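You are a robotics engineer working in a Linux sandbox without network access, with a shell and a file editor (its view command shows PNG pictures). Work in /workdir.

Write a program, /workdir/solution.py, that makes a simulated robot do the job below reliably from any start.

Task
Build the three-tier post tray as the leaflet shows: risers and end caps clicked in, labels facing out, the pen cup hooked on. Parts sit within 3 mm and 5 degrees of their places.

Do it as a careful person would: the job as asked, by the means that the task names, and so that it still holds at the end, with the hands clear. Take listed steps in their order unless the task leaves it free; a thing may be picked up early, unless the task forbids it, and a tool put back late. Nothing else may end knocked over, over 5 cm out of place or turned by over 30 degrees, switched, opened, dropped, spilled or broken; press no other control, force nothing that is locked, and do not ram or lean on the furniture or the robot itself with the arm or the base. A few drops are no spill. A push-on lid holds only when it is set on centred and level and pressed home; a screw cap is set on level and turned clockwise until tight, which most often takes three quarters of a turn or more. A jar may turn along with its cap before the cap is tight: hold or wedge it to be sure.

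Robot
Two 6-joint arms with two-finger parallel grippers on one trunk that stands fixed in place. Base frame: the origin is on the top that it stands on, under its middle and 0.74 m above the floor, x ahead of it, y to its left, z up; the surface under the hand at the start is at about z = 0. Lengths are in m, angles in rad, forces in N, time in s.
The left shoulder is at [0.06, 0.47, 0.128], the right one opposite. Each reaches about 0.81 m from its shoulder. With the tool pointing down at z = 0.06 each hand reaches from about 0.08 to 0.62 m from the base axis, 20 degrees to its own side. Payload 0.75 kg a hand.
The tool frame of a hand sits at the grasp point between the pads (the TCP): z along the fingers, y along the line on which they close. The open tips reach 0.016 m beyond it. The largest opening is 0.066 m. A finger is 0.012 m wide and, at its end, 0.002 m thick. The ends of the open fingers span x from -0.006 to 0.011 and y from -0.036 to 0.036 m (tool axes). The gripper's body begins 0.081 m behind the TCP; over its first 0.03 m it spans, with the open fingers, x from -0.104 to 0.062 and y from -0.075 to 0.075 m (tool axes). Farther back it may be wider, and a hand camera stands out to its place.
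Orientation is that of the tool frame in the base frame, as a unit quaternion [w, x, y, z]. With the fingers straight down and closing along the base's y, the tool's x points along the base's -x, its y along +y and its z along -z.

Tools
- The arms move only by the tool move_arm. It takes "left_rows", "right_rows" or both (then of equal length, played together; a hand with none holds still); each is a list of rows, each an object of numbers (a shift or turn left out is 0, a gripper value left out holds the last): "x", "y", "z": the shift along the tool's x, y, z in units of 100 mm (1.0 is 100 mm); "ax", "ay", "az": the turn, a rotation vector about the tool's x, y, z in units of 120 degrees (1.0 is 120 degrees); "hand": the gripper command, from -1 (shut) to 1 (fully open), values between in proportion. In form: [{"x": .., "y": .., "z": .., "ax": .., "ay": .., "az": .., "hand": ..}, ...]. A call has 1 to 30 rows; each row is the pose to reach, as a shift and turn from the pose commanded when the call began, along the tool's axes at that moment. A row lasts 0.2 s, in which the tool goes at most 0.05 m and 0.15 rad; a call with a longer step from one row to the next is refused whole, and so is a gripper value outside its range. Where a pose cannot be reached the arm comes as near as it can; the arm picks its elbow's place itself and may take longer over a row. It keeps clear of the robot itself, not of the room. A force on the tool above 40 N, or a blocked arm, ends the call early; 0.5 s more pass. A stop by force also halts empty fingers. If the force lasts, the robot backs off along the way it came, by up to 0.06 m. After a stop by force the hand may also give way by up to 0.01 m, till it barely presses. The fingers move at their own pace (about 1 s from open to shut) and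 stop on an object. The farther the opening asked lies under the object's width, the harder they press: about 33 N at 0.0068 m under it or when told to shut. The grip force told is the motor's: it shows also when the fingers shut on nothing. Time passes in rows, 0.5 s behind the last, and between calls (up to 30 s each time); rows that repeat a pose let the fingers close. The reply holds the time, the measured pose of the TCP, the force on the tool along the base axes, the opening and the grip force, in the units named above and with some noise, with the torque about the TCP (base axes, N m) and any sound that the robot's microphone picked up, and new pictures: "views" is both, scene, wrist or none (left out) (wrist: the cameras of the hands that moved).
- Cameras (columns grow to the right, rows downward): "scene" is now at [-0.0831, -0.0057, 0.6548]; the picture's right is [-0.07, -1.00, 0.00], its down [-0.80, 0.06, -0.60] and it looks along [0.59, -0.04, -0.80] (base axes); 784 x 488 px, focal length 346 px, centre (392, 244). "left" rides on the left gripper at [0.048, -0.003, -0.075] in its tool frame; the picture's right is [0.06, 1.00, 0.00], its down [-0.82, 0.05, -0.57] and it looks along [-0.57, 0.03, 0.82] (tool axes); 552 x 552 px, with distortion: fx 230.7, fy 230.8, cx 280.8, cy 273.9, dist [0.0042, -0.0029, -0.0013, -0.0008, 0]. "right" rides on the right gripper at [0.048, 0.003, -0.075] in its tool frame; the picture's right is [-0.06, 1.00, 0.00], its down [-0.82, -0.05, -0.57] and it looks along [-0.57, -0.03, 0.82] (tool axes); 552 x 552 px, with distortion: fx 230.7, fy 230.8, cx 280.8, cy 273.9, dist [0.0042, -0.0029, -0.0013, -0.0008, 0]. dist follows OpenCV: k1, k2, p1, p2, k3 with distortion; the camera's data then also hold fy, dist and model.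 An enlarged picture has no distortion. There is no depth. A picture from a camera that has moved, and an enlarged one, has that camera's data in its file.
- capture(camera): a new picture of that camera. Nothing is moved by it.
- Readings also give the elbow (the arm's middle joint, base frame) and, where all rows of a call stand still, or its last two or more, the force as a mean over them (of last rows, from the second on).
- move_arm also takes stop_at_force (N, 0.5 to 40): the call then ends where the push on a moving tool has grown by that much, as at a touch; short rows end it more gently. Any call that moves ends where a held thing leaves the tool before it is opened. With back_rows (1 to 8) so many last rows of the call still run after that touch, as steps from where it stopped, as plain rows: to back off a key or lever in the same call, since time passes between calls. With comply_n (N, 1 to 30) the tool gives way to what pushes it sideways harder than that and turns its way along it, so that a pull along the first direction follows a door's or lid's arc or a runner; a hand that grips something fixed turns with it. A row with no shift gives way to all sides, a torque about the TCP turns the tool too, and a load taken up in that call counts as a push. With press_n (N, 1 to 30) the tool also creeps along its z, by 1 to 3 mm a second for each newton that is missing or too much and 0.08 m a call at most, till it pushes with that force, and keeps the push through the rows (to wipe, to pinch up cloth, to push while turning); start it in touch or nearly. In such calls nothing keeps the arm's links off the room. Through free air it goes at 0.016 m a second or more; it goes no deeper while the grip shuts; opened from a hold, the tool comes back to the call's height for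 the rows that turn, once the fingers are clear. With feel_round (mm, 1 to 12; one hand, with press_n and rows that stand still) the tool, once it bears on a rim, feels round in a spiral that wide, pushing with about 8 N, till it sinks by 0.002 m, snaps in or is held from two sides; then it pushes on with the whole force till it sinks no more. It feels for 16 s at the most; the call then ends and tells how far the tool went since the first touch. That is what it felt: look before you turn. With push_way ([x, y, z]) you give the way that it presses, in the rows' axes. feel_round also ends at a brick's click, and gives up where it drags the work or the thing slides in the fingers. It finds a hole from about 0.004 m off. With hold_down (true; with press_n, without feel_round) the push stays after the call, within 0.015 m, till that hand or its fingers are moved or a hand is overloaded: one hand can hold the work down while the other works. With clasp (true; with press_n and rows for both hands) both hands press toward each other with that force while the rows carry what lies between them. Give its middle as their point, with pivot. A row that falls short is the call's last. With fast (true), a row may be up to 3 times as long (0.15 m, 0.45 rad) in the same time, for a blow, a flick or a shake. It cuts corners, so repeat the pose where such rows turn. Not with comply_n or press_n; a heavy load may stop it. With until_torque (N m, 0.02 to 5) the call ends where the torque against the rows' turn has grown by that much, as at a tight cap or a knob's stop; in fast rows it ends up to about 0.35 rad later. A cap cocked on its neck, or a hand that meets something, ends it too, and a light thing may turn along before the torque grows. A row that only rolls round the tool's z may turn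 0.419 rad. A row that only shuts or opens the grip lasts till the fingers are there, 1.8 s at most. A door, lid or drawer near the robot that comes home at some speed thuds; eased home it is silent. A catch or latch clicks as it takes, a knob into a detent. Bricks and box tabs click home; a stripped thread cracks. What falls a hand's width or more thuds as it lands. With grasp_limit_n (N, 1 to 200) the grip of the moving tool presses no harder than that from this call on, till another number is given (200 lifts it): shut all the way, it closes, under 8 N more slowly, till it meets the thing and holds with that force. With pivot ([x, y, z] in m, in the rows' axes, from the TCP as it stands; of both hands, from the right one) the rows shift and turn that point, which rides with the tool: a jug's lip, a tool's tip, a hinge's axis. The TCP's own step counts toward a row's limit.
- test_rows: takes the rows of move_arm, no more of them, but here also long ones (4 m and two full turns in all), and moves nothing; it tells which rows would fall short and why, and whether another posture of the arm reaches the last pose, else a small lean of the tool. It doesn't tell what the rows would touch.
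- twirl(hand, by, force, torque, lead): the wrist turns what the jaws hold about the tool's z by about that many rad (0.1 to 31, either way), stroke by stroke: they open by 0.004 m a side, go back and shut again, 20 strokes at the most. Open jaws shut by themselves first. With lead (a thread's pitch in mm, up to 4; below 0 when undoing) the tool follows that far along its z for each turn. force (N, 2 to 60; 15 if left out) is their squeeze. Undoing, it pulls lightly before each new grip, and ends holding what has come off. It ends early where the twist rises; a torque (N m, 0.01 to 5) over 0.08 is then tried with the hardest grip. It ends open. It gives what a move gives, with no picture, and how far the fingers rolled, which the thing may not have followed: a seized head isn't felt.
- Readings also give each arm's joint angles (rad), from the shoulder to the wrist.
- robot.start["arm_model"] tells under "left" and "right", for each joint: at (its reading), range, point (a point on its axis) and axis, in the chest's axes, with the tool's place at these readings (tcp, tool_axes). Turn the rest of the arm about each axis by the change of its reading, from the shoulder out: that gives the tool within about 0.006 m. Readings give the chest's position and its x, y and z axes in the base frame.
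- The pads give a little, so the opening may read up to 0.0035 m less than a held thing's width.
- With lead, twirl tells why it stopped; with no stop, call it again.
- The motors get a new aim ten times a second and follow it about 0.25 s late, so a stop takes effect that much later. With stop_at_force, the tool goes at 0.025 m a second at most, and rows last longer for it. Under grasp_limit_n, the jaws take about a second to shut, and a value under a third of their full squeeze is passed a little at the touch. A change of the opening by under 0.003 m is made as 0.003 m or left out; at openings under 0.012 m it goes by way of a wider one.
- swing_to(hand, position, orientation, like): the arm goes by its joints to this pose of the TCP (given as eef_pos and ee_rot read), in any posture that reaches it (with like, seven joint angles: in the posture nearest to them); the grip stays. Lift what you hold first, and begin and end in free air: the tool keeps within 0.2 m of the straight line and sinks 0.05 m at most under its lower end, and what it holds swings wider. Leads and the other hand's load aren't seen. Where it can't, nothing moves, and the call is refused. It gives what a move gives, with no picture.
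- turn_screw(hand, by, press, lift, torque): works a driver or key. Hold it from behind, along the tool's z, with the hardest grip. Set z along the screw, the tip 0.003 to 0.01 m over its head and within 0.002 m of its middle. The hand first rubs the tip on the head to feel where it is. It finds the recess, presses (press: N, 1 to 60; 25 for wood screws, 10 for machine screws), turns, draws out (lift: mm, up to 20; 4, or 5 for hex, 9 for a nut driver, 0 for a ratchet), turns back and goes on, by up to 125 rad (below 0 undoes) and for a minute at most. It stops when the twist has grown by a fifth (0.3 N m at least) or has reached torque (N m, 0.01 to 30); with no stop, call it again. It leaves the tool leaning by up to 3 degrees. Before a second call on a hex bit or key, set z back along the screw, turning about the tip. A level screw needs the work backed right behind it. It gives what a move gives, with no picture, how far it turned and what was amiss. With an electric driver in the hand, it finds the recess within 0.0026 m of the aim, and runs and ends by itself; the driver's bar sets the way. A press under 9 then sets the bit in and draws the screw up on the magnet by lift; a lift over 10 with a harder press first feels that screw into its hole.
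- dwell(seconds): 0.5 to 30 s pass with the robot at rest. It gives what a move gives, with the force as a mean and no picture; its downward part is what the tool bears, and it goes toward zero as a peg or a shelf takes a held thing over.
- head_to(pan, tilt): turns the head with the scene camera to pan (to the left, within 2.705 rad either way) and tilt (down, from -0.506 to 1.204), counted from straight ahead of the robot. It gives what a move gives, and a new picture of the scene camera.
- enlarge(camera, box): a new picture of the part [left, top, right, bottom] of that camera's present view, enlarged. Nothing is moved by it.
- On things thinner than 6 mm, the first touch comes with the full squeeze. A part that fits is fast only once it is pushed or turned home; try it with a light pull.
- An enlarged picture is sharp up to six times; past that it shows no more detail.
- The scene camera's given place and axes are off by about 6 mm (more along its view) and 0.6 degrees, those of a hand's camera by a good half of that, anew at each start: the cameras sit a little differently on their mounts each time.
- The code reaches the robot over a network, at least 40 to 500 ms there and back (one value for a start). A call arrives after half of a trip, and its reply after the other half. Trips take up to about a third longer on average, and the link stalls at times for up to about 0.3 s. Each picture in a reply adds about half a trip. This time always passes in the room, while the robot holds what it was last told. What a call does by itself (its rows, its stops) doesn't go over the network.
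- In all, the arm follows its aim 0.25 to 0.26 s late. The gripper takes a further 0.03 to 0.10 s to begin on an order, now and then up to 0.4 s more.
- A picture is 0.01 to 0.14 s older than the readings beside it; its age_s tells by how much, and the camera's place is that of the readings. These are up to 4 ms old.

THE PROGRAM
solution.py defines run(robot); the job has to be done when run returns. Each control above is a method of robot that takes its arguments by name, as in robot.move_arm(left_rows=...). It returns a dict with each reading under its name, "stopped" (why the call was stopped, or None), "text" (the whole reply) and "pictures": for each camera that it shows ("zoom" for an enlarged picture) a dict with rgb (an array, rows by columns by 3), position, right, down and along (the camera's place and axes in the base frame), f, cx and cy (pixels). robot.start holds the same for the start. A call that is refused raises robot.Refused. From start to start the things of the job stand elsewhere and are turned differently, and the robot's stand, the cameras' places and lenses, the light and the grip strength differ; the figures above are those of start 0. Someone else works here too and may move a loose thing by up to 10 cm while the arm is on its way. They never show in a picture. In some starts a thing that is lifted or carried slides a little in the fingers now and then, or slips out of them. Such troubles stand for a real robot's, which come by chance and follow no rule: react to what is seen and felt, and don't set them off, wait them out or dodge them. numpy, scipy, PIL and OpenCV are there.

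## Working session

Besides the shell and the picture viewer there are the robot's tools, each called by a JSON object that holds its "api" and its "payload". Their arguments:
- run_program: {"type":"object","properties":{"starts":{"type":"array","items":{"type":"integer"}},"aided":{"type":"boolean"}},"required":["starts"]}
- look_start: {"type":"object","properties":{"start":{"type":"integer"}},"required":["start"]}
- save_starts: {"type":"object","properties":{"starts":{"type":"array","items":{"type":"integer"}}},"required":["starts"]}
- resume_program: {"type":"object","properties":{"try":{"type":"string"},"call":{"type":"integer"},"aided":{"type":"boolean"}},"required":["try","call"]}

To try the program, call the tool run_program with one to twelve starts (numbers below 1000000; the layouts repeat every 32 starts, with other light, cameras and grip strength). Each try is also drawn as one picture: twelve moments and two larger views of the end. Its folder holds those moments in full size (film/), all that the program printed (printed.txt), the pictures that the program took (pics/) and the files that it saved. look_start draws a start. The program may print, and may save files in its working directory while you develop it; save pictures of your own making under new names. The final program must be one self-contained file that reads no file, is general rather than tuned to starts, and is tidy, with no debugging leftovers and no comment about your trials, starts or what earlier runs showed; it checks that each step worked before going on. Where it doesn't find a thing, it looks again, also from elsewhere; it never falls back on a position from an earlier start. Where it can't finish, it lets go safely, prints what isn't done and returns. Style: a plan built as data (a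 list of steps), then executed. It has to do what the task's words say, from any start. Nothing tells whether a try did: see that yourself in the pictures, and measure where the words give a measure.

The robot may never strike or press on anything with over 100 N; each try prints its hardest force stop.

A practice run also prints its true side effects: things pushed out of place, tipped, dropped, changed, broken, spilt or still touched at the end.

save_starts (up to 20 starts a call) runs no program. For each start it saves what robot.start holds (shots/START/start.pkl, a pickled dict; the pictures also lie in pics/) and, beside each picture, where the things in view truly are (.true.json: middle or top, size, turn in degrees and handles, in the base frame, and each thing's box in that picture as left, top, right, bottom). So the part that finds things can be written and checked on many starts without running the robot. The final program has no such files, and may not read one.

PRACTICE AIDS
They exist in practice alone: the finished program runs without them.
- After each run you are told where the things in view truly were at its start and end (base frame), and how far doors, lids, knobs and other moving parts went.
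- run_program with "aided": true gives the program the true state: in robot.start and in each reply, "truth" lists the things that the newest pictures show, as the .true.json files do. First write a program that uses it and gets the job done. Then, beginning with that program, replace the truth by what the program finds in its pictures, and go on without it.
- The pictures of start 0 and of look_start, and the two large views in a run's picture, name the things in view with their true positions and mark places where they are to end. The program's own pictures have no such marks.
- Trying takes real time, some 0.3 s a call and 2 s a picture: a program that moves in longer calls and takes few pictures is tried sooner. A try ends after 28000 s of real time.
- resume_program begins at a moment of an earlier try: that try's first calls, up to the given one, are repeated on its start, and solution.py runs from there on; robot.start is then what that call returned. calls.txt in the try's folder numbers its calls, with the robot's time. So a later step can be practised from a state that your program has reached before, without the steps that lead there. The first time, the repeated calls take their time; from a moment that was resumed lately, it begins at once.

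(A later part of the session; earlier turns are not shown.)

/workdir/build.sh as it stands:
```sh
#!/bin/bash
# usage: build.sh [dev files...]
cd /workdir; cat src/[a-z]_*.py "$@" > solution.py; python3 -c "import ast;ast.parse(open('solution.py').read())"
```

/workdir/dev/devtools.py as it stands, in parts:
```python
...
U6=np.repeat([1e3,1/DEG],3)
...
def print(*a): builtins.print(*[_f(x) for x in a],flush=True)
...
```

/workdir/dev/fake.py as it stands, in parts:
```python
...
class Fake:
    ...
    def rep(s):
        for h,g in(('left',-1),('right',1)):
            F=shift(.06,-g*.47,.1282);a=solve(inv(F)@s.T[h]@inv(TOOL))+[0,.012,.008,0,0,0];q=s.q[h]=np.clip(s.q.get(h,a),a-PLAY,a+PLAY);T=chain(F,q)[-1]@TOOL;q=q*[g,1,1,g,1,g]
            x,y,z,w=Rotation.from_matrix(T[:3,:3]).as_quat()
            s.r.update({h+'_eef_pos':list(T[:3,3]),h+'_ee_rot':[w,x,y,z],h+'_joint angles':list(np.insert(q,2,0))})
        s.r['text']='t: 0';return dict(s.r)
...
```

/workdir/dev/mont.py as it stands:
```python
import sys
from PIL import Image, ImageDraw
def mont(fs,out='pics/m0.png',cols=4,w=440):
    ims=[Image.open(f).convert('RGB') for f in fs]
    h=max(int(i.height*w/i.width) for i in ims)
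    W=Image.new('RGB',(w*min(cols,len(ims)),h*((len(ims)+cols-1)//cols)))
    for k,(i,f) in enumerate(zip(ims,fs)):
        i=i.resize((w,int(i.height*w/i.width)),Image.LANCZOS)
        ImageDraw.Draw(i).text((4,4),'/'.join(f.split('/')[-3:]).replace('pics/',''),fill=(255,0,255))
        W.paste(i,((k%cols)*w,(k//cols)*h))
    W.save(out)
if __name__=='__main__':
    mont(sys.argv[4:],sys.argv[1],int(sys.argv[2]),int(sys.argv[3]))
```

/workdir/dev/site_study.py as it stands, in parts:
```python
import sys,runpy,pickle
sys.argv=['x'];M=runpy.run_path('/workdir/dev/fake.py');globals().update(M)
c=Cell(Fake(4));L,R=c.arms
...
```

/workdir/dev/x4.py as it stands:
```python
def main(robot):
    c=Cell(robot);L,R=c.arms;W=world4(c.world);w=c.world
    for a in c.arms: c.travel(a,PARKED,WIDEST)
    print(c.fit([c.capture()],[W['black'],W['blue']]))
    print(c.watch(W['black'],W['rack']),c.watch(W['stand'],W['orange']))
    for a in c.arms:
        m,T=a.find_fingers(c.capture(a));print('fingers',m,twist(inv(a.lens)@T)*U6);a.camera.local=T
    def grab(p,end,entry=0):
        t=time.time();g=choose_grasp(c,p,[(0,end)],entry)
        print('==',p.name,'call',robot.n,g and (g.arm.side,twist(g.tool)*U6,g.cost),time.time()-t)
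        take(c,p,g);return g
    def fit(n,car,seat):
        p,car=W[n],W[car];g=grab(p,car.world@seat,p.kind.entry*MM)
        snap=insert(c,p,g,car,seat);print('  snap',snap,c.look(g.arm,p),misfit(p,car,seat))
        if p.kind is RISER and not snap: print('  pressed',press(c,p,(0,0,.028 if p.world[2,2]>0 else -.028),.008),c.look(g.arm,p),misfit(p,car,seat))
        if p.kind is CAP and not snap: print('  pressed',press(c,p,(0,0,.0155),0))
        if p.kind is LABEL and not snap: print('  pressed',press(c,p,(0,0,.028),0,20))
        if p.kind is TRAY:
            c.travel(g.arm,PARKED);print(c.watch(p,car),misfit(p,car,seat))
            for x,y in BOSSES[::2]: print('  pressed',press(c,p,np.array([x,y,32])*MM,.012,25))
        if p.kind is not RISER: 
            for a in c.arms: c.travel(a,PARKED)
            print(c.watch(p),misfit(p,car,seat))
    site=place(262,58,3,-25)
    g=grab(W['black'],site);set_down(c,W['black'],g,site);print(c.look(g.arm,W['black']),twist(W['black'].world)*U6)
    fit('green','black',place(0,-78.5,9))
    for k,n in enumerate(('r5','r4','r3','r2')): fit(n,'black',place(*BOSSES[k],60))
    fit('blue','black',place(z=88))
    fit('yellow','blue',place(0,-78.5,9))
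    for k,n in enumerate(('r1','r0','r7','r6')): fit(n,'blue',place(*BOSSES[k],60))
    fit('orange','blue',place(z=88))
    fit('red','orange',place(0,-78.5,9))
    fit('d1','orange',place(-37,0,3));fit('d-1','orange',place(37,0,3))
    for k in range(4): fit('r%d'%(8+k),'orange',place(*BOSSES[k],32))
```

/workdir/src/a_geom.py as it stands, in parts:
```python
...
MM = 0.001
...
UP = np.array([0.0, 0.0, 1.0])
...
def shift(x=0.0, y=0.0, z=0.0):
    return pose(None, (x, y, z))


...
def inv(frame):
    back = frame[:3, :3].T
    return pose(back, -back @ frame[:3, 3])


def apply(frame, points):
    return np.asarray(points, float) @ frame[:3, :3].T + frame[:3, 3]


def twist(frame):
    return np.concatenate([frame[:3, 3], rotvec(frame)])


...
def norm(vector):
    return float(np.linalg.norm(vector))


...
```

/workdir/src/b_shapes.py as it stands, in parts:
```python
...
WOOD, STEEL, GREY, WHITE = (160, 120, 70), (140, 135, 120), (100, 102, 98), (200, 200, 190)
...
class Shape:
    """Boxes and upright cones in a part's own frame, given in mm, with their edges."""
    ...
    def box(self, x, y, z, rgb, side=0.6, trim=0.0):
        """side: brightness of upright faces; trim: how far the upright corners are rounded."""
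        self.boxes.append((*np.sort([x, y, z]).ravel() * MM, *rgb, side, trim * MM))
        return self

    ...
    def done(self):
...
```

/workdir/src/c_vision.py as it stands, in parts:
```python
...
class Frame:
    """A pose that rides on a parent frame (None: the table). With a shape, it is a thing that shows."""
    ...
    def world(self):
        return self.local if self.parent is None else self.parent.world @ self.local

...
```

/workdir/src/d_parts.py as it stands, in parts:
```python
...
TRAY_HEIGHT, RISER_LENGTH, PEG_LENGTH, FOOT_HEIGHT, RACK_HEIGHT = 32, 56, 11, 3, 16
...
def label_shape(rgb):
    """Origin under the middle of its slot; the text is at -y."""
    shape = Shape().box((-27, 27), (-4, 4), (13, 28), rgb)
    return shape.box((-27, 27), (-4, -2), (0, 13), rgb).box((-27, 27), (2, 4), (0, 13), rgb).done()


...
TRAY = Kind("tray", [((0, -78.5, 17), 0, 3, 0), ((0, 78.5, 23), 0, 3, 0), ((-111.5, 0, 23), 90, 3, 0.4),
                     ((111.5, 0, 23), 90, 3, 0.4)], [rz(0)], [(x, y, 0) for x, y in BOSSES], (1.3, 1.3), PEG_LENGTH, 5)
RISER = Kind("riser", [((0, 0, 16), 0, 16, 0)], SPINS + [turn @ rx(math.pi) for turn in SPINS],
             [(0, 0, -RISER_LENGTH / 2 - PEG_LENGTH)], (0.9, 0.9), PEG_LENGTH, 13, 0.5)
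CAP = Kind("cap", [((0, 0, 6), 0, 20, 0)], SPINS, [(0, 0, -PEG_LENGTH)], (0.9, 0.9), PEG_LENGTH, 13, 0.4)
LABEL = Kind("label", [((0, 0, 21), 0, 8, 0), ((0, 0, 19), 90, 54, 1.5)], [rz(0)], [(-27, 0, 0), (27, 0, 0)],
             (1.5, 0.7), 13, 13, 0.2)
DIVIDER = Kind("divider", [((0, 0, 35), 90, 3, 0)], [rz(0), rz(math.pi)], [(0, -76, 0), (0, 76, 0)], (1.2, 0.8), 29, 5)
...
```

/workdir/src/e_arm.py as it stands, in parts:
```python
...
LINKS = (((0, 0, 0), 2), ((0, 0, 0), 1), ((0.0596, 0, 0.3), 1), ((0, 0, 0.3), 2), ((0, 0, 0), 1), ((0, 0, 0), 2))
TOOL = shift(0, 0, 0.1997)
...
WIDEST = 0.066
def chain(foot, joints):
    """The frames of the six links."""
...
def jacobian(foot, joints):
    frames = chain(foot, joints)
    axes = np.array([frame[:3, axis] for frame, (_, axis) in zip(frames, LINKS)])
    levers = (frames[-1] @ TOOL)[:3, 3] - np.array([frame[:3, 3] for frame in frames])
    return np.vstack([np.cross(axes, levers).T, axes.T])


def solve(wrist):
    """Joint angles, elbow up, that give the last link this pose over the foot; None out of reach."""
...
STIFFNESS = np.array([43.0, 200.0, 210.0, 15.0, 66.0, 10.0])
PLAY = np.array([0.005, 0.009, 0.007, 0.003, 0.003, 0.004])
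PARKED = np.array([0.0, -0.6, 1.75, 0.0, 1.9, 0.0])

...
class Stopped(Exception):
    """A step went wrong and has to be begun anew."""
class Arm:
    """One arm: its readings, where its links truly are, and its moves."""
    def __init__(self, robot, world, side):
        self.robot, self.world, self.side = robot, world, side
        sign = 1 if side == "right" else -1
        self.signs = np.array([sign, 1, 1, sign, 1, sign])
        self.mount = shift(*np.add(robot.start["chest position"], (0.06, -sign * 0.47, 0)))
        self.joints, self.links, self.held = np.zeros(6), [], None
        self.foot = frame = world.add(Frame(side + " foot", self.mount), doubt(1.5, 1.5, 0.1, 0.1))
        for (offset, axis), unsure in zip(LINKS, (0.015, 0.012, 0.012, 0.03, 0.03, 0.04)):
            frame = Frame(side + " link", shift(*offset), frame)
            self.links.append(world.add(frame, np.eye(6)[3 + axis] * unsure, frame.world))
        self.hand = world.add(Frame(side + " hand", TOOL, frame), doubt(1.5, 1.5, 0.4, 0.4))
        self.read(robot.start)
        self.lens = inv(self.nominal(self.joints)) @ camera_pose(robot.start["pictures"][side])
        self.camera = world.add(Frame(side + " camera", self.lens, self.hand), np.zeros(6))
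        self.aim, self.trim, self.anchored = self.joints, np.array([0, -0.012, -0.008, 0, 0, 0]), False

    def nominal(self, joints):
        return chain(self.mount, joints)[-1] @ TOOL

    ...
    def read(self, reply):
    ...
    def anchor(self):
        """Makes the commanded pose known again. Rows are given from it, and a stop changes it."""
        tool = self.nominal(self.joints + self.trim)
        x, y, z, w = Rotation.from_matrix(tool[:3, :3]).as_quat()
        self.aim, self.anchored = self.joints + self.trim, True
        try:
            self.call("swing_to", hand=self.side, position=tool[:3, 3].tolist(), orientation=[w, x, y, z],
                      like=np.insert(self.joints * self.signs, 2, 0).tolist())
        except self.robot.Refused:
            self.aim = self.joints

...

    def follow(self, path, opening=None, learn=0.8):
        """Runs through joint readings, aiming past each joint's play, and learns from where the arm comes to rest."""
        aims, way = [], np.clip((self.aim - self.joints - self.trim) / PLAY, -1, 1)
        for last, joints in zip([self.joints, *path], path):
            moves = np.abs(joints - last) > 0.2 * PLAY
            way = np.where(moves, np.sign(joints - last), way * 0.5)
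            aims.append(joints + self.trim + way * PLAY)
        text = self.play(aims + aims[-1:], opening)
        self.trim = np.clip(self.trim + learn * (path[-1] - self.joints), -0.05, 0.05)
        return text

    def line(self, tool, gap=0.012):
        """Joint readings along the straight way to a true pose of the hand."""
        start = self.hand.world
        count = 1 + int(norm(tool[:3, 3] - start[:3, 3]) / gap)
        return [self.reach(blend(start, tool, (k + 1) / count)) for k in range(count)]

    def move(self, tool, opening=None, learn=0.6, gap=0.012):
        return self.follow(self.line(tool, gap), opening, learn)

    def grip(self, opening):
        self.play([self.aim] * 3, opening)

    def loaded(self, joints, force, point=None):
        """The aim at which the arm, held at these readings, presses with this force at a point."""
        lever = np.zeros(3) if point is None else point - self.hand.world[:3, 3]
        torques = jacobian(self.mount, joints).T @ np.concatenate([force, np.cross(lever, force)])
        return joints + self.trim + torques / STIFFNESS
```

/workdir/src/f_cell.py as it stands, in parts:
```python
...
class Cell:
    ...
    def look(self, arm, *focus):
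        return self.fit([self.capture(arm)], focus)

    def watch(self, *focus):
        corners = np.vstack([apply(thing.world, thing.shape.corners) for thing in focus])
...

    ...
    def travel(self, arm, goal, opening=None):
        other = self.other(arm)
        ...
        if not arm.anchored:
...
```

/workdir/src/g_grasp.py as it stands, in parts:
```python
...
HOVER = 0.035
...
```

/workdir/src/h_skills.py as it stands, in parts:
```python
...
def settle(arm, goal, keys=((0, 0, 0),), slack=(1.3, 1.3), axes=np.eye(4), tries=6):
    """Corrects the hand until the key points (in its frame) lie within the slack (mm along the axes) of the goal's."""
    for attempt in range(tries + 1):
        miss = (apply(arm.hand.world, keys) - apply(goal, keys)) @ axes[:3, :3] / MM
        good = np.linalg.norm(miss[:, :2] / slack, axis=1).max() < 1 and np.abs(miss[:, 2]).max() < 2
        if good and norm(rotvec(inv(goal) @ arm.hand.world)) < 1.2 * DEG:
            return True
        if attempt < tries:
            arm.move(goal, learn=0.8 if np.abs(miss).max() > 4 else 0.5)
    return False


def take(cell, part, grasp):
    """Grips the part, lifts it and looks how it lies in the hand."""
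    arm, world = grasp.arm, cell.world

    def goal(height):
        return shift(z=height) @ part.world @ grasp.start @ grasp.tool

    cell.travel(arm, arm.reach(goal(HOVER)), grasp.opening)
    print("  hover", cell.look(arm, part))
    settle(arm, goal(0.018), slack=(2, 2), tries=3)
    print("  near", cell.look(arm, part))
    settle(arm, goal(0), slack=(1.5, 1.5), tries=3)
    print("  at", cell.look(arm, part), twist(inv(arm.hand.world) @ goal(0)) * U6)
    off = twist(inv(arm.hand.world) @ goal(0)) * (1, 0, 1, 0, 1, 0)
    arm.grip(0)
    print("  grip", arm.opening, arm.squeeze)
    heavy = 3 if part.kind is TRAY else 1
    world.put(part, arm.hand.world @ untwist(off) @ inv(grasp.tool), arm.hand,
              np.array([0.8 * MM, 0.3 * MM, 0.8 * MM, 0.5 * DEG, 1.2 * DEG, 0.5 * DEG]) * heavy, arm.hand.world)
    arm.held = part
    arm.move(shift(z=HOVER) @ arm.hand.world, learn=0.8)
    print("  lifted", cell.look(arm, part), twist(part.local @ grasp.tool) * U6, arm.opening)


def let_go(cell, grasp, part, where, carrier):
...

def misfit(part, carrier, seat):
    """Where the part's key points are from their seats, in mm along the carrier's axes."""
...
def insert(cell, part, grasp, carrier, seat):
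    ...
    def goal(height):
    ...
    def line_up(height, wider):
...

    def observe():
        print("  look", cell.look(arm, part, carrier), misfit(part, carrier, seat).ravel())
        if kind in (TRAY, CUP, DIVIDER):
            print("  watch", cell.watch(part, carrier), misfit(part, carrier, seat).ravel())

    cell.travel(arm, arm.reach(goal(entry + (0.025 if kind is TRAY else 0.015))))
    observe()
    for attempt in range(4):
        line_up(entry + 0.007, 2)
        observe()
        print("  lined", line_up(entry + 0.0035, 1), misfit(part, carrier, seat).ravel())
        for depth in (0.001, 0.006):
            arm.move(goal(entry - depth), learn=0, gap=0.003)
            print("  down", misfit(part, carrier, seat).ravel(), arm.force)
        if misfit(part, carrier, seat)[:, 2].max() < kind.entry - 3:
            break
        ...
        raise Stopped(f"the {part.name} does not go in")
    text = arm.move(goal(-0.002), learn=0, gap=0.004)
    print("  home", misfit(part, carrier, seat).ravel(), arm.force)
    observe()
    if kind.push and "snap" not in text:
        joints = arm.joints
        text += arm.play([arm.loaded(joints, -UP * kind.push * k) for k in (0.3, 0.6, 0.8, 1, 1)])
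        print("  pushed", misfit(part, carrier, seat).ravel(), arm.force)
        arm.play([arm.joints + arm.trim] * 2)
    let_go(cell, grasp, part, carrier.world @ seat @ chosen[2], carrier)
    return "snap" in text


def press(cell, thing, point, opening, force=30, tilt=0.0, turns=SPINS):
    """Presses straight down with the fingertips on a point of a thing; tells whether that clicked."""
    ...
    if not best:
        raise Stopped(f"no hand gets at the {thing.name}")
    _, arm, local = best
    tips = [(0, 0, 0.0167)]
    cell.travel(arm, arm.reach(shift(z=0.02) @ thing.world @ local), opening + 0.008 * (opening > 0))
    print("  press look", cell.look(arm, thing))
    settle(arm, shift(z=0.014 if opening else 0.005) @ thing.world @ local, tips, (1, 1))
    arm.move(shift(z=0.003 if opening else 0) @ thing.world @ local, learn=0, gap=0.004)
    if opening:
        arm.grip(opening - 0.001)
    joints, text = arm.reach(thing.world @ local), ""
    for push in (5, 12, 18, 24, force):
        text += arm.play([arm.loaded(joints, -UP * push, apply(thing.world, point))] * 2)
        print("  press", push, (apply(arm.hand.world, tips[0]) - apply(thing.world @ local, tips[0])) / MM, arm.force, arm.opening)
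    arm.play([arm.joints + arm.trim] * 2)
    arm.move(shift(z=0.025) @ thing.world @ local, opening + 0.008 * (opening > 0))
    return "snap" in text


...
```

```bash
cd /workdir; python3 dev/jt.py runs/010_start4/log.pkl left 8 | head -14; python3 dev/mont.py pics/m0.png 3 520 runs/010_start4/ov0015_0.jpg runs/010_start4/ov0018_0.jpg runs/010_start4/ov0020_0.jpg runs/010_start4/ov0041_0.jpg runs/010_start4/ov0086_0.jpg runs/010_start4/ov0106_0.jpg
```

```text
 10 r13 dA -814.6  877.2   64.3  -79.4 -745.8 -709.1 | dq -802.7  878.1   75.5  -82.4 -762.7 -688.0 | A-q   -3.9  -13.0   -1.6    0.3    7.9  -11.9 | [-0.2 -0.3  1.9]
 12 r 2 dA   -6.7   11.0   21.8    9.7  -63.6   41.8 | dq   -7.0   12.6   15.5    7.6  -54.7   25.3 | A-q   -3.6  -14.6    4.8    2.4   -1.0    4.7 | [ 0.4 -0.6  2.5]
 14 r 3 dA    4.0   26.7   26.4  -11.2  -59.4   10.1 | dq   -0.7   20.6   29.8   -5.6  -60.7    9.4 | A-q    1.1   -8.5    1.3   -3.3    0.3    5.3 | [ 0.9 -0.5  2.9]
 16 r 3 dA    0.0    0.0    0.0    0.0    0.0    0.0 | dq    0.1    2.2   -0.5   -5.1   -0.0    0.2 | A-q    1.0  -10.8    1.8    1.8    0.3    5.1 | [-1.1  0.4  2.3]
 17 r 4 dA    1.0  -75.9  -59.1    5.2  109.9  -17.6 | dq    0.4  -44.9  -31.0   12.1  104.9   -5.1 | A-q    1.7  -41.7  -26.4   -5.0    5.3   -7.4 | [  0.3  -0.8 -11.1]
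 19 r 4 dA -113.8   76.3  -98.7  -38.9  -46.9  298.9 | dq -110.2   54.9  -99.5  -31.0  -36.9  281.0 | A-q   -1.9  -20.3  -25.5  -12.8   -4.7   10.5 | [-5.6  6.  -7.4]
 21 r 3 dA   14.0   26.3   31.8  -12.6  -44.8   20.3 | dq    8.7   21.8   14.4  -13.4  -45.4   21.1 | A-q    3.3  -15.7   -8.1  -12.1   -4.1    9.7 | [ 0.   0.3 -3.5]
 22 r 2 dA  -13.6    3.7    2.4    1.6    1.3    0.8 | dq    0.7    1.7    1.3   -0.1   -1.6    3.0 | A-q  -11.1  -13.7   -7.0  -10.4   -1.3    7.5 | [ 2.  -1.3 -3.4]
 23 r 5 dA   -2.6   21.4   15.1   -0.9  -34.8    0.0 | dq   -0.5   18.2   17.4   -0.4  -37.8    5.1 | A-q  -13.2  -10.4   -9.4  -10.9    1.7    2.5 | [ 2.2  0.5 -2.8]
 24 r 3 dA    0.0    0.0    0.0    0.0    0.0    0.0 | dq   -7.9    0.5   -0.1   -8.8    4.7    0.2 | A-q   -5.3  -10.9   -9.3   -2.1   -3.0    2.3 | [-1.1  1.7  0. ]
 25 r 4 dA  -32.8  -23.7 -119.8   75.0  191.2 -101.3 | dq  -34.1   -4.9 -118.7   69.6  187.0  -94.3 | A-q   -4.0  -29.6  -10.4    3.3    1.2   -4.7 | [-0.7  1.6 -2.4]
 27 r10 dA -191.2  431.8 -627.7   86.7 -364.7  429.1 | dq -197.0  401.4 -619.0   88.8 -366.9  425.6 | A-q    1.9    0.8  -19.2    1.3    3.4   -1.1 | [-0.5 -1.1  1.6]
 29 r 3 dA   10.7   29.3    3.6    1.0  -31.7    2.6 | dq    7.1   36.3    3.3    2.3  -22.4    4.2 | A-q    5.4   -6.2  -18.8   -0.0   -5.9   -2.8 | [-2.3  5.   0.6]
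 30 r 2 dA  -12.3  -21.0   -1.5   -6.8   -6.2   -6.6 | dq   -0.3    0.1   -0.3   -9.2   -5.3   -0.1 | A-q   -6.6  -27.3  -20.1    2.3   -6.9   -9.2 | [-0.7  1.7 -1.6]
```

View /workdir/pics/m0.png

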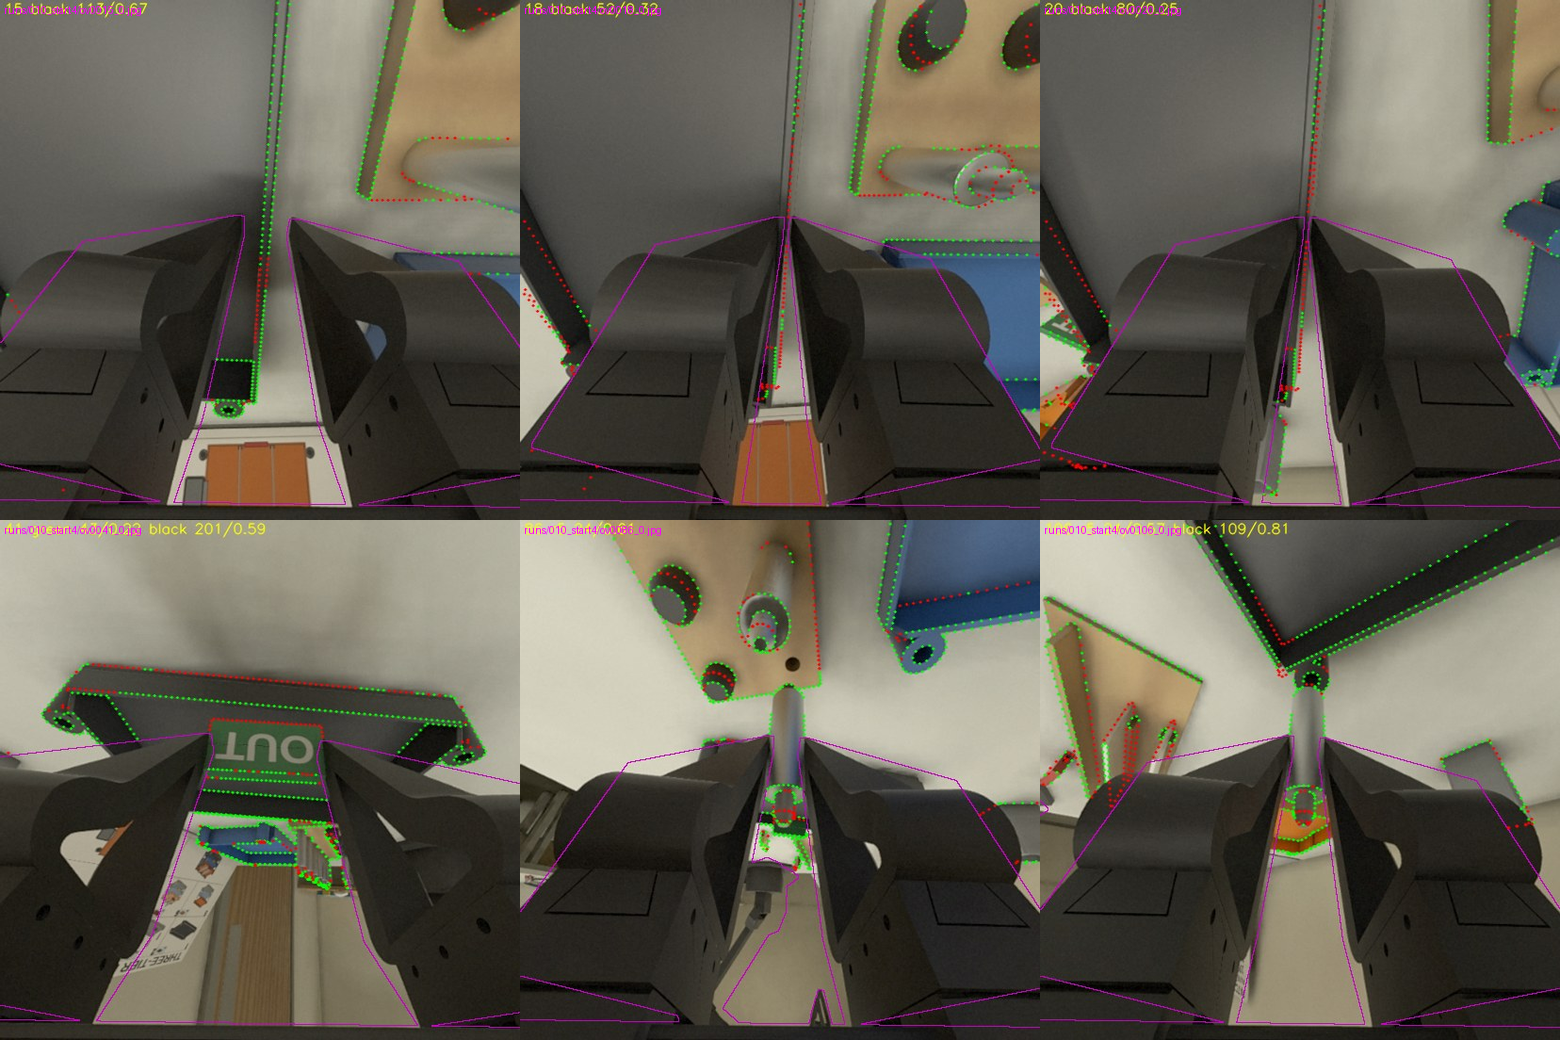

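```bash
cd /workdir; python3 - <<'EOF'
import re
p='src/e_arm.py';s=open(p).read()
s=s.replace('''PLAY = np.array([0.005, 0.009, 0.007, 0.003, 0.003, 0.004])
''','''MASSES = ((1, (0.02, 0, 0.2), 0.8), (3, (0, 0, -0.12), 0.9), (5, (0, 0, 0.1), 1.0))
SAG = np.array([0.0, 0.0025, 0.0018, 0.021, 0.015, 0.0])
PLAY = np.array([0.0044, 0.004, 0.0042, 0.0026, 0.0023, 0.005])
''')
s=s.replace('''        self.aim, self.trim, self.anchored = self.joints, np.array([0, -0.012, -0.008, 0, 0, 0]), False
''','''        self.aim, self.anchored, self.trim, self.stick, self.load = self.joints, False, np.zeros(6), np.zeros(6), 0.0
''')
s=s.replace('''        tool = self.nominal(self.joints + self.trim)
        x, y, z, w = Rotation.from_matrix(tool[:3, :3]).as_quat()
        self.aim, self.anchored = self.joints + self.trim, True
''','''        self.aim, self.anchored = self.balance(self.joints)[0], True
        tool = self.nominal(self.aim)
        x, y, z, w = Rotation.from_matrix(tool[:3, :3]).as_quat()
''')
a=s.index('    def follow(');b=s.index('    def line(')
s=s[:a]+'''    def balance(self, joints):
        """The aim that just bears the arm's weight at these readings, and how far past it each joint gives way."""
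        frames, weights = chain(self.mount, joints), np.zeros(6)
        loads = list(MASSES)
        if self.held:
            loads.append((5, apply(TOOL @ self.held.local, self.held.shape.middle), 2 * self.load))
        for link, point, mass in loads:
            x, y, _ = apply(frames[link], point)
            for k, (frame, (_, axis)) in enumerate(zip(frames[:link + 1], LINKS)):
                weights[k] += 9.81 * mass * ((x - frame[0, 3]) * frame[1, axis] - (y - frame[1, 3]) * frame[0, axis])
        return joints + self.trim - SAG * weights, PLAY + self.stick + 0.001 * np.abs(weights)

    def follow(self, path, opening=None, learn=0.4):
        """Runs through joint readings, aiming past each joint's play, and learns from where the arm comes to rest."""
        middle, play = self.balance(self.joints)
        aims, way = [], np.clip((self.aim - middle) / play, -1, 1)
        for last, joints in zip([self.joints, *path], path):
            way = np.where(np.abs(joints - last) > 0.0006, np.sign(joints - last), way * 0.3)
            middle, play = self.balance(joints)
            aims.append(middle + way * play)
        text = self.play(aims + aims[-1:], opening)
        miss = path[-1] - self.joints
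        if learn:
            far = norm((jacobian(self.mount, self.joints) @ miss)[:3]) > 0.004
            self.trim = np.clip(self.trim + (0.75 if far else learn) * miss * (np.abs(way) > 0.5), -0.04, 0.04)
            self.stick = np.clip(self.stick + 0.1 * way * np.clip(miss, -0.006, 0.006), -0.0015, 0.003)
        return text

'''+s[b:]
s=s.replace('''def move(self, tool, opening=None, learn=0.6, gap=0.012):
        return self.follow(self.line(tool, gap), opening, learn)''','''def move(self, tool, opening=None, learn=0.3, gap=0.012):
        return self.follow(self.line(tool, gap), opening, learn)''')
a=s.index('    def loaded(')
s=s[:a]+'''    def push(self, forces, point, joints=None):
        """Presses down at a point with one force after the other, from these readings; returns the replies' text."""
        joints = self.joints if joints is None else joints
        torques = jacobian(self.mount, joints).T @ np.concatenate([-UP, np.cross(point - self.hand.world[:3, 3], -UP)])
        middle, play = self.balance(joints)
        aims = [middle + torques * force / STIFFNESS + np.clip(torques * force / (STIFFNESS * play), -1, 1) * play
                for force in forces]
        return self.play(aims + aims[-1:])

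    def relax(self):
        self.play([self.balance(self.joints)[0]] * 2)
'''
open(p,'w').write(s)
p='src/d_parts.py';s=open(p).read()
s=s.replace('''(-4, 4), (13, 28), rgb)''','''(-4, 4), (14, 28), rgb)''').replace('(0, 13), rgb)','(0, 14), rgb)').replace('(1.5, 0.7), 13, 13, 0.2)','(1.5, 0.7), 14, 6, 0.2)')
open(p,'w').write(s)
p='src/h_skills.py';s=open(p).read()
s=s.replace("arm.move(goal, learn=0.8 if np.abs(miss).max() > 4 else 0.5)","arm.move(goal);print('    settle',miss.ravel(),'->',((apply(arm.hand.world, keys) - apply(goal, keys)) @ axes[:3, :3] / MM).ravel(),arm.trim*1e3,arm.stick*1e3)")
s=s.replace('''    arm.move(shift(z=HOVER) @ arm.hand.world, learn=0.8)
    print("  lifted", cell.look(arm, part), twist(part.local @ grasp.tool) * U6, arm.opening)
''','''    arm.move(shift(z=HOVER) @ arm.hand.world, learn=0)
    arm.load = float(np.clip(-arm.force[2] - 4.5, 0, 7)) / 9.81 if part.kind is TRAY else 0.02
    print("  lifted", arm.force, arm.load, cell.look(arm, part), twist(part.local @ grasp.tool) * U6, arm.opening)
    if part.kind is TRAY:
        print("  watch", cell.watch(part), twist(part.local @ grasp.tool) * U6)
''')
a=s.index('    for attempt in range(4):');b=s.index('    let_go(cell, grasp, part, carrier.world @ seat @ chosen[2]')
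s=s[:a]+'''    def height():
        return misfit(part, carrier, seat)[:, 2].max()

    def tip():
        return apply(carrier.world @ seat, np.mean(kind.keys, axis=0) * MM) if kind is not TRAY else arm.hand.world[:3, 3]

    for attempt in range(4):
        line_up(entry + 0.007, 2)
        observe()
        print("  lined", line_up(entry + 0.003, 1), misfit(part, carrier, seat).ravel())
        text = arm.move(goal(entry - 0.003), learn=0, gap=0.002)
        print("  down", misfit(part, carrier, seat).ravel(), arm.force)
        if height() > kind.entry - 4.5:
            text += arm.move(goal(entry - 0.007), learn=0, gap=0.002)
            print("  down", misfit(part, carrier, seat).ravel(), arm.force)
        if height() > kind.entry - 4.5:
            text += arm.push((1, 2, 3), tip())
            print("  nudged", misfit(part, carrier, seat).ravel(), arm.force)
        if height() < kind.entry - 4.5:
            break
        observe()
    else:
        raise Stopped(f"the {part.name} does not go in")
    text += arm.move(goal(-0.002), learn=0, gap=0.004)
    print("  home", misfit(part, carrier, seat).ravel(), arm.force)
    observe()
    if kind.push and "snap" not in text:
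        text += arm.push(kind.push * np.array([0.3, 0.6, 0.8, 1]), tip())
        print("  pushed", misfit(part, carrier, seat).ravel(), arm.force)
        arm.relax()
'''+s[b:]
s=s.replace('''        text += arm.play([arm.loaded(joints, -UP * push, apply(thing.world, point))] * 2)
''','''        text += arm.push([push], apply(thing.world, point), joints)
''').replace('''    arm.play([arm.joints + arm.trim] * 2)
''','''    arm.relax()
''').replace('''arm.force, arm.opening)
    arm.relax()''','''arm.force, arm.opening)
        if "snap" in text:
            break
    arm.relax()''').replace("for push in (5, 12, 18, 24, force):","for push in np.linspace(6, force, 4):")
open(p,'w').write(s)
p='dev/x4.py';s=open(p).read()
s=s.replace("-78.5,9)","-78.5,8)").replace("        if p.kind is LABEL and not snap: print('  pressed',press(c,p,(0,0,.028),0,20))\n","")
s=s.replace("    for a in c.arms: c.travel(a,PARKED,WIDEST)\n","    c.fixtures.append(Frame('far',np.eye(4),None,Shape().box((560,900),(130,520),(0,330),GREY).box((700,900),(-900,900),(0,900),GREY).done()))\n    for a in c.arms: c.travel(a,PARKED,WIDEST)\n",1)
open(p,'w').write(s)
p='dev/fake.py';s=open(p).read()
s=s.replace("a=solve(inv(F)@s.T[h]@inv(TOOL))+[0,.012,.008,0,0,0];q=s.q[h]=np.clip(s.q.get(h,a),a-PLAY,a+PLAY)","a=solve(inv(F)@s.T[h]@inv(TOOL));o=type('o',(),dict(mount=F,held=None,trim=0,stick=0));m,pl=Arm.balance(o,a);a=2*a-m;q=s.q[h]=np.clip(s.q.get(h,a),a-pl,a+pl)")
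open(p,'w').write(s)
EOF
./build.sh dev/devtools.py dev/x4.py; python3 dev/fake.py 4 | grep -v settle | grep "==\|STOP\|Error"
```

```text
== black call 9 ['left', '[0.4 78.5 27.0 -0.0 -174.3 -0.0]', 0.71] 0.0797
== green call 26 ['left', '[-0.0 -4.3 32.9 -118.0 118.0 17.8]', 5.58] 0.8101
== r5 call 54 ['left', '[0.0 0.0 16.0 0.0 157.1 0.0]', 0.87] 0.4339
== r4 call 90 ['left', '[0.0 0.0 16.0 0.0 162.8 0.0]', 0.79] 0.4995
== r3 call 127 ['left', '[0.0 0.0 16.0 0.0 162.8 0.0]', 0.8] 0.6551
== r2 call 166 ['left', '[0.0 0.0 16.0 0.0 162.8 0.0]', 0.8] 0.5965
== blue call 205 ['left', '[-0.8 -78.5 25.0 0.0 174.3 0.0]', 0.98] 0.1274
== yellow call 262 ['right', '[-0.4 0.0 25.0 0.0 174.3 0.0]', 1.06] 0.081
== r1 call 289 ['left', '[0.0 0.0 16.0 0.0 145.6 0.0]', 0.92] 0.3655
== r0 call 327 ['left', '[0.0 0.0 16.0 0.0 151.4 0.0]', 0.79] 0.5042
== r7 call 367 ['left', '[0.0 0.0 16.0 0.0 157.1 0.0]', 0.76] 0.3525
== r6 call 403 ['left', '[0.0 0.0 16.0 0.0 157.1 0.0]', 0.81] 0.7694
== orange call 440 ['right', '[111.5 -1.2 26.8 -118.0 118.0 17.8]', 2.02] 0.3586
== red call 496 ['right', '[0.8 0.0 29.0 -0.0 -174.3 -0.0]', 1.81] 0.0822
== d1 call 522 ['right', '[-0.0 -1.9 38.5 -111.2 111.2 28.4]', 1.76] 0.097
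== d-1 call 552 ['right', '[-0.0 -1.9 38.5 -111.2 111.2 28.4]', 1.57] 0.0952
== r8 call 584 ['left', '[-7.0 0.0 18.7 0.0 151.4 0.0]', 2.73] 0.8461
== r9 call 620 ['left', '[-5.6 0.0 19.4 0.0 157.1 0.0]', 2.03] 1.4211
== r10 call 658 ['left', '[-4.3 0.0 19.9 0.0 162.8 0.0]', 1.71] 2.1509
== r11 call 699 ['left', '[-4.3 0.0 19.9 0.0 162.8 0.0]', 1.8] 2.2241
```

```bash
cd /workdir; ./build.sh dev/devtools.py dev/x4.py; grep -c "def balance" solution.py; ls runs | tail -4
```

```text
1
010_start4
011_start13
011_start4
011_start7
```

{"api": "run_program", "payload": {"starts": [4]}}

```text
start 4: the program ran to its end; ended at 120 s after 96 calls; force stops 0; side effects: tower riser6 is still touched; picture: runs/012_start4/film.png
truly, at the start (base frame, m): black bottom tray middle [0.309, 0.106, 0.018], turned -4.0 degrees; blue middle tray middle [0.416, 0.369, 0.016], turned -92.0 degrees; orange top tray middle [0.504, -0.324, 0.016], turned -78.0 degrees; green label middle [0.334, -0.117, 0.014], turned -153.0 degrees; yellow label middle [0.16, -0.115, 0.014], turned 82.0 degrees; red label middle [0.195, -0.334, 0.014], turned 69.0 degrees; white divider middle [0.258, -0.25, 0.027], turned 0.0 degrees; white divider middle [0.289, -0.25, 0.027], turned 0.0 degrees; grey pen cup middle [0.557, -0.042, 0.035], turned 84.0 degrees; silver riser middle [0.283, 0.473, 0.044], turned -90.0 degrees; silver riser middle [0.283, 0.428, 0.044], turned -90.0 degrees; silver riser middle [0.283, 0.383, 0.044], turned -90.0 degrees; silver riser middle [0.283, 0.338, 0.044], turned -90.0 degrees; silver riser middle [0.283, 0.293, 0.044], turned -90.0 degrees; silver riser middle [0.283, 0.248, 0.044], turned -90.0 degrees; silver riser middle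 [0.235, 0.473, 0.044], turned -90.0 degrees
truly, at the end (base frame, m): black bottom tray middle [0.26, 0.058, 0.018], turned -25.0 degrees; blue middle tray middle [0.416, 0.369, 0.016], turned -92.0 degrees; orange top tray middle [0.504, -0.324, 0.016], turned -78.0 degrees; green label middle [0.225, -0.012, 0.025], turned -25.0 degrees; yellow label middle [0.16, -0.115, 0.014], turned 82.0 degrees; red label middle [0.195, -0.334, 0.014], turned 69.0 degrees; white divider middle [0.258, -0.25, 0.027], turned 0.0 degrees; white divider middle [0.289, -0.25, 0.027], turned 0.0 degrees; grey pen cup middle [0.557, -0.042, 0.035], turned 84.0 degrees; silver riser middle [0.283, 0.473, 0.044], turned -90.0 degrees; silver riser middle [0.283, 0.428, 0.044], turned -90.0 degrees; silver riser middle [0.283, 0.383, 0.044], turned -90.0 degrees; silver riser middle [0.283, 0.338, 0.044], turned -90.0 degrees; silver riser middle [0.283, 0.293, 0.044], turned -90.0 degrees; silver riser middle [0.344, -0.05, 0.063], turned -54.0 degrees; silver riser middle [0.235, 0.473, 0.044], turned -90.0 degrees
1.7 0.4 -0.7] -> [1.5 -0.1 -0.5 1.5 -0.1 -0.3] [-0.0 -0.3 -2.4 -0.4 -0.9 -0.3] [0.8 0.9 -0.2 1.0 -1.2 -1.3]
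    settle [1.5 -0.1 -0.5 1.5 -0.1 -0.3] -> [-0.8 -0.0 0.0 -0.8 -0.1 -0.0] [0.3 0.1 -3.2 -0.4 -0.8 -0.4] [0.7 1.0 0.0 1.0 -1.2 -1.2]
  lined True [-0.8 -0.0 17.0 -0.8 -0.1 17.0]
  down [-0.5 0.1 11.2 -0.5 0.2 11.3] [-1.5 4.5 1.2]
  down [-1.9 -0.0 7.2 -1.9 -0.0 6.9] [-2.2 8.1 0.9]
  home [-0.8 0.0 -0.0 -0.8 -0.0 -0.0] [-0.7 1.4 3.4]
  look [[37.22, 0.2], [162.34, 0.5]] [-0.6 0.1 0.2 -0.6 0.1 0.2]
  pushed [-1.3 -0.5 0.2 -1.3 -0.4 0.0] [1.5 -4.4 14.2]
  snap False [[36.16, 0.19]] [-1.3 0.2 -1.1 -1.3 0.1 -0.7]
[[38.28, 0.32]] [-1.2 0.5 -1.1 -1.2 0.4 -1.4]
== r5 call 63 ['left', '[0.0 0.0 16.0 0.0 157.1 0.0]', 0.88] 0.462
  hover [[20.4, 0.63]]
    settle [1.2 1.3 14.0] -> [-0.9 0.7 -1.1] [0.6 2.8 -2.0 0.3 -3.4 4.8] [0.8 0.4 0.3 0.5 -1.5 -0.3]
  near [[26.0, 0.65]]
    settle [-0.8 0.4 16.8] -> [0.3 0.6 0.4] [0.2 3.1 -1.6 -0.7 -4.2 5.4] [0.6 0.5 0.5 0.8 -1.2 -0.1]
  at [[32.88, 0.6]] [-0.8 -0.0 0.9 -0.0 -0.1 0.1]
  grip 0.0144 33.2
  lifted [0.2 0.1 -4.3] 0.02 [[25.28, 0.59]] [-1.3 -0.0 1.1 -0.4 0.3 0.2] 0.0144
  look [[25.04, 0.64], [111.26, 0.82]] [-3.8 -1.7 27.5]
    settle [-3.8 -1.7 9.5] -> [0.2 0.7 0.5] [-0.7 7.9 -8.5 1.4 0.9 0.7] [0.3 1.4 -0.6 1.5 -1.5 1.0]
  look [[25.04, 0.59], [111.22, 0.81]] [0.3 0.8 18.4]
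    settle [0.3 0.8 4.4] -> [-0.0 1.2 -0.1] [-1.2 9.0 -10.7 1.7 2.3 -0.0] [0.5 1.8 -1.2 1.6 -1.5 1.3]
    settle [-0.0 1.2 -0.1] -> [-0.3 -0.1 -1.1] [-0.3 8.8 -11.4 -0.6 3.1 1.7] [0.2 1.7 -0.9 1.0 -1.2 0.7]
  lined True [-0.3 -0.1 12.9]
  down [0.4 -0.3 6.0] [-1.0 -0.6 1.9]
  home [2.1 -0.9 0.1] [-3.0 3.2 6.5]
  look [[24.24, 0.6], [111.98, 0.81]] [2.0 -0.9 0.2]
  pushed [1.9 -1.4 -0.6] [-1.9 5.0 18.9]
  snap False [[19.04, 0.63]] [0.8 -0.4 0.4]
  press look [[14.4, 0.57]]
    settle [0.0 -2.2 9.3] -> [-1.6 -0.5 -2.2] [1.3 -1.7 10.5 -1.0 -1.6 0.7] [0.4 1.3 -1.0 0.3 -0.3 0.4]
    settle [-1.6 -0.5 -2.2] -> [0.2 0.2 -2.5] [0.9 -3.5 11.5 -0.0 -2.8 0.3] [0.3 1.9 -0.7 0.6 0.1 0.5]
    settle [0.2 0.2 -2.5] -> [-0.1 0.9 0.2] [1.2 -2.2 9.4 -1.7 -1.8 1.5] [0.2 1.4 -1.3 0.1 -0.2 0.2]
  press 6.0 [-0.9 1.6 0.4] [-3.0 4.6 12.6] 0.007
   #95 t=118 heard: snap
  press 14.0 [-1.7 3.4 -1.6] [-3.0 6.1 24.6] 0.0072
   #96 t=120 stopped in row 3 (left hand): the held thing left the tool; the commanded pose is now the measured one
STOP the left arm stopped: stopped in row 3 (left hand): the held thing left the tool; the commanded pose is now the measured one
```

```bash
cd /workdir; python3 - <<'EOF'
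p='src/h_skills.py';s=open(p).read()
s=s.replace('''    if opening:
        arm.grip(opening - 0.001)
''','''    if opening:
        arm.grip(opening)
''').replace('''            break
    arm.relax()
''','''            break
    arm.relax(opening + 0.008 * (opening > 0))
''')
open(p,'w').write(s)
p='src/e_arm.py';s=open(p).read()
s=s.replace('''    def relax(self):
        self.play([self.balance(self.joints)[0]] * 2)''','''    def relax(self, opening=None):
        self.play([self.balance(self.joints)[0]] * 2, opening)''')
open(p,'w').write(s)
p='src/d_parts.py';s=open(p).read()
s=s.replace("(0.9, 0.9), PEG_LENGTH, 13,","(0.9, 0.9), PEG_LENGTH, 17,")
open(p,'w').write(s)
p='dev/x4.py';s=open(p).read()
s=s.replace(",.008),c.look",",.0085),c.look")
open(p,'w').write(s)
EOF
./build.sh dev/devtools.py dev/x4.py
```

```text
(no output)
```

{"api": "run_program", "payload": {"starts": [4]}}

```text
start 4: the program ran to its end; ended at 952 s after 670 calls; force stops 0; side effects: none; picture: runs/013_start4/film.png
truly, at the start (base frame, m): black bottom tray middle [0.309, 0.106, 0.018], turned -4.0 degrees; blue middle tray middle [0.416, 0.369, 0.016], turned -92.0 degrees; orange top tray middle [0.504, -0.324, 0.016], turned -78.0 degrees; green label middle [0.334, -0.117, 0.014], turned -153.0 degrees; yellow label middle [0.16, -0.115, 0.014], turned 82.0 degrees; red label middle [0.195, -0.334, 0.014], turned 69.0 degrees; white divider middle [0.258, -0.25, 0.027], turned 0.0 degrees; white divider middle [0.289, -0.25, 0.027], turned 0.0 degrees; grey pen cup middle [0.557, -0.042, 0.035], turned 84.0 degrees; silver riser middle [0.283, 0.473, 0.044], turned -90.0 degrees; silver riser middle [0.283, 0.428, 0.044], turned -90.0 degrees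; silver riser middle [0.283, 0.383, 0.044], turned -90.0 degrees; silver riser middle [0.283, 0.338, 0.044], turned -90.0 degrees; silver riser middle [0.283, 0.293, 0.044], turned -90.0 degrees; silver riser middle [0.283, 0.248, 0.044], turned -90.0 degrees; silver riser middle [0.235, 0.473, 0.044], turned -90.0 degrees
truly, at the end (base frame, m): black bottom tray middle [0.261, 0.061, 0.018], turned -25.0 degrees; blue middle tray middle [0.261, 0.061, 0.106], turned -25.0 degrees; orange top tray middle [0.262, 0.062, 0.193], turned -25.0 degrees; green label middle [0.229, -0.011, 0.025], turned -25.0 degrees; yellow label middle [0.227, -0.01, 0.112], turned -25.0 degrees; red label middle [0.228, -0.009, 0.199], turned -25.0 degrees; white divider middle [0.295, 0.045, 0.203], turned -25.0 degrees; white divider middle [0.228, 0.078, 0.203], turned 155.0 degrees; grey pen cup middle [0.557, -0.042, 0.035], turned 84.0 degrees; silver riser middle [0.124, 0.056, 0.063], turned 65.0 degrees; silver riser middle [0.177, 0.168, 0.063], turned -175.0 degrees; silver riser middle [0.346, -0.047, 0.063], turned -44.0 degrees; silver riser middle [0.124, 0.056, 0.15], turned 66.0 degrees; silver riser middle [0.176, 0.169, 0.15], turned 111.0 degrees; black end cap middle [0.346, -0.046, 0.211], turned 125.0 degrees; black end cap middle [0.398, 0.066, 0.211], turned 170.0 degrees
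 0.8 0.1]
  at [[24.1, 0.57]] [1.1 0.7 0.5 -0.0 0.0 -0.1]
  grip 0.0186 32.6
  lifted [-0.3 0.9 -3.8] 0.02 [[24.6, 0.63]] [1.0 0.0 0.5 0.0 0.6 -0.0] 0.0186
  look [[23.17, 0.63], [168.67, 0.52]] [4.4 2.3 24.3]
    settle [4.4 2.3 6.3] -> [0.7 1.0 -2.1] [-1.1 -0.9 -9.2 -0.5 11.6 -3.0] [1.5 1.3 2.1 -1.1 -0.3 -0.2]
    settle [0.7 1.0 -2.1] -> [0.9 0.7 0.7] [-2.2 -0.9 -7.0 -0.5 9.2 -2.8] [1.9 1.2 1.5 -1.1 -0.9 -0.1]
  look [[23.17, 0.5], [168.89, 0.53]] [1.0 0.8 18.9]
    settle [1.0 0.8 4.9] -> [-0.3 0.6 0.8] [-3.1 -0.1 -6.7 0.7 8.6 -3.9] [2.2 0.9 1.6 -0.7 -0.7 0.3]
  lined True [-0.3 0.6 14.8]
  down [-0.2 0.3 7.4] [1.1 -1.1 3.6]
  down [-0.7 0.7 3.7] [-0.2 -0.6 2.0]
  home [-0.0 0.3 0.8] [0.2 -4.0 7.1]
  look [[25.45, 0.45], [132.28, 0.48]] [-0.2 0.2 1.0]
   #633 t=896 heard: snap
  pushed [-2.9 -0.2 -0.8] [4.6 -1.5 22.6]
  snap True [[27.31, 0.47]] [-0.5 0.1 0.2]
[[42.41, 0.59]] [-0.7 0.3 0.7]
== r11 call 640 ['left', '[-4.3 0.0 19.9 0.0 162.8 0.0]', 1.85] 2.3811
  hover [[19.2, 0.6]]
    settle [-2.3 -0.2 18.2] -> [-1.1 0.6 0.3] [-2.3 -0.4 -3.7 3.2 -0.7 -6.1] [2.6 2.2 -0.1 -1.4 -0.5 -0.1]
  near [[20.65, 0.64]]
    settle [-1.1 0.9 18.5] -> [-1.8 -1.4 0.1] [0.4 -0.2 -3.7 2.7 -0.6 -2.6] [2.0 2.3 -0.0 -1.2 -0.5 0.5]
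    settle [-1.8 -1.4 0.1] -> [-1.1 0.7 -0.9] [0.4 -1.0 -3.7 2.7 -0.6 -2.9] [2.0 2.0 -0.1 -1.2 -0.5 0.4]
  at [[21.95, 0.71]] [0.3 1.0 -1.1 -0.3 0.1 0.0]
  grip 0.0186 32.7
  lifted [-0.9 1.2 -3.0] 0.02 [[21.75, 0.73]] [-0.3 0.0 -1.2 0.0 1.1 -0.0] 0.0186
  look [[23.75, 0.78], [86.42, 0.41]] [-2.6 -3.4 25.5]
    settle [-2.6 -3.4 7.5] -> [1.0 1.1 1.5] [8.4 -2.0 -0.6 0.7 4.3 4.5] [1.1 1.4 -0.5 -1.4 -1.1 0.1]
  look [[22.75, 0.68], [73.28, 0.41]] [1.0 1.4 19.4]
    settle [1.0 1.4 5.4] -> [0.2 1.1 -0.2] [7.4 -1.4 -1.6 1.7 4.3 2.3] [1.4 1.6 -0.8 -1.5 -1.1 -0.5]
    settle [0.2 1.1 -0.2] -> [0.1 1.0 -1.2] [6.5 -1.3 -2.7 2.6 4.3 2.0] [1.7 1.6 -0.5 -1.2 -1.1 -0.4]
    settle [0.1 1.0 -1.2] -> [1.6 0.7 1.2] [5.6 -1.3 -1.7 1.8 4.3 1.8] [2.0 1.6 -0.8 -1.5 -1.1 -0.3]
    settle [1.6 0.7 1.2] -> [1.5 1.1 0.7] [4.7 -1.3 -1.1 1.1 3.7 1.6] [2.3 1.6 -0.6 -1.2 -0.9 -0.2]
    settle [1.5 1.1 0.7] -> [0.7 0.4 0.7] [4.5 -1.3 -0.5 0.2 3.1 2.7] [2.4 1.6 -0.4 -0.9 -0.7 -0.6]
  lined True [0.7 0.4 14.7]
  down [0.0 0.0 6.3] [-0.5 -4.3 2.4]
  home [0.2 -0.2 1.4] [0.3 -3.9 6.8]
  look [[22.75, 0.65], [60.85, 0.3]] [-0.3 0.1 1.7]
   #663 t=941 heard: snap
  pushed [-0.9 0.5 0.4] [-1.2 -1.3 20.0]
  snap True [[20.16, 0.61]] [-0.0 -0.0 0.2]
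[[52.52, 0.42]] [0.1 -0.1 0.1]
```

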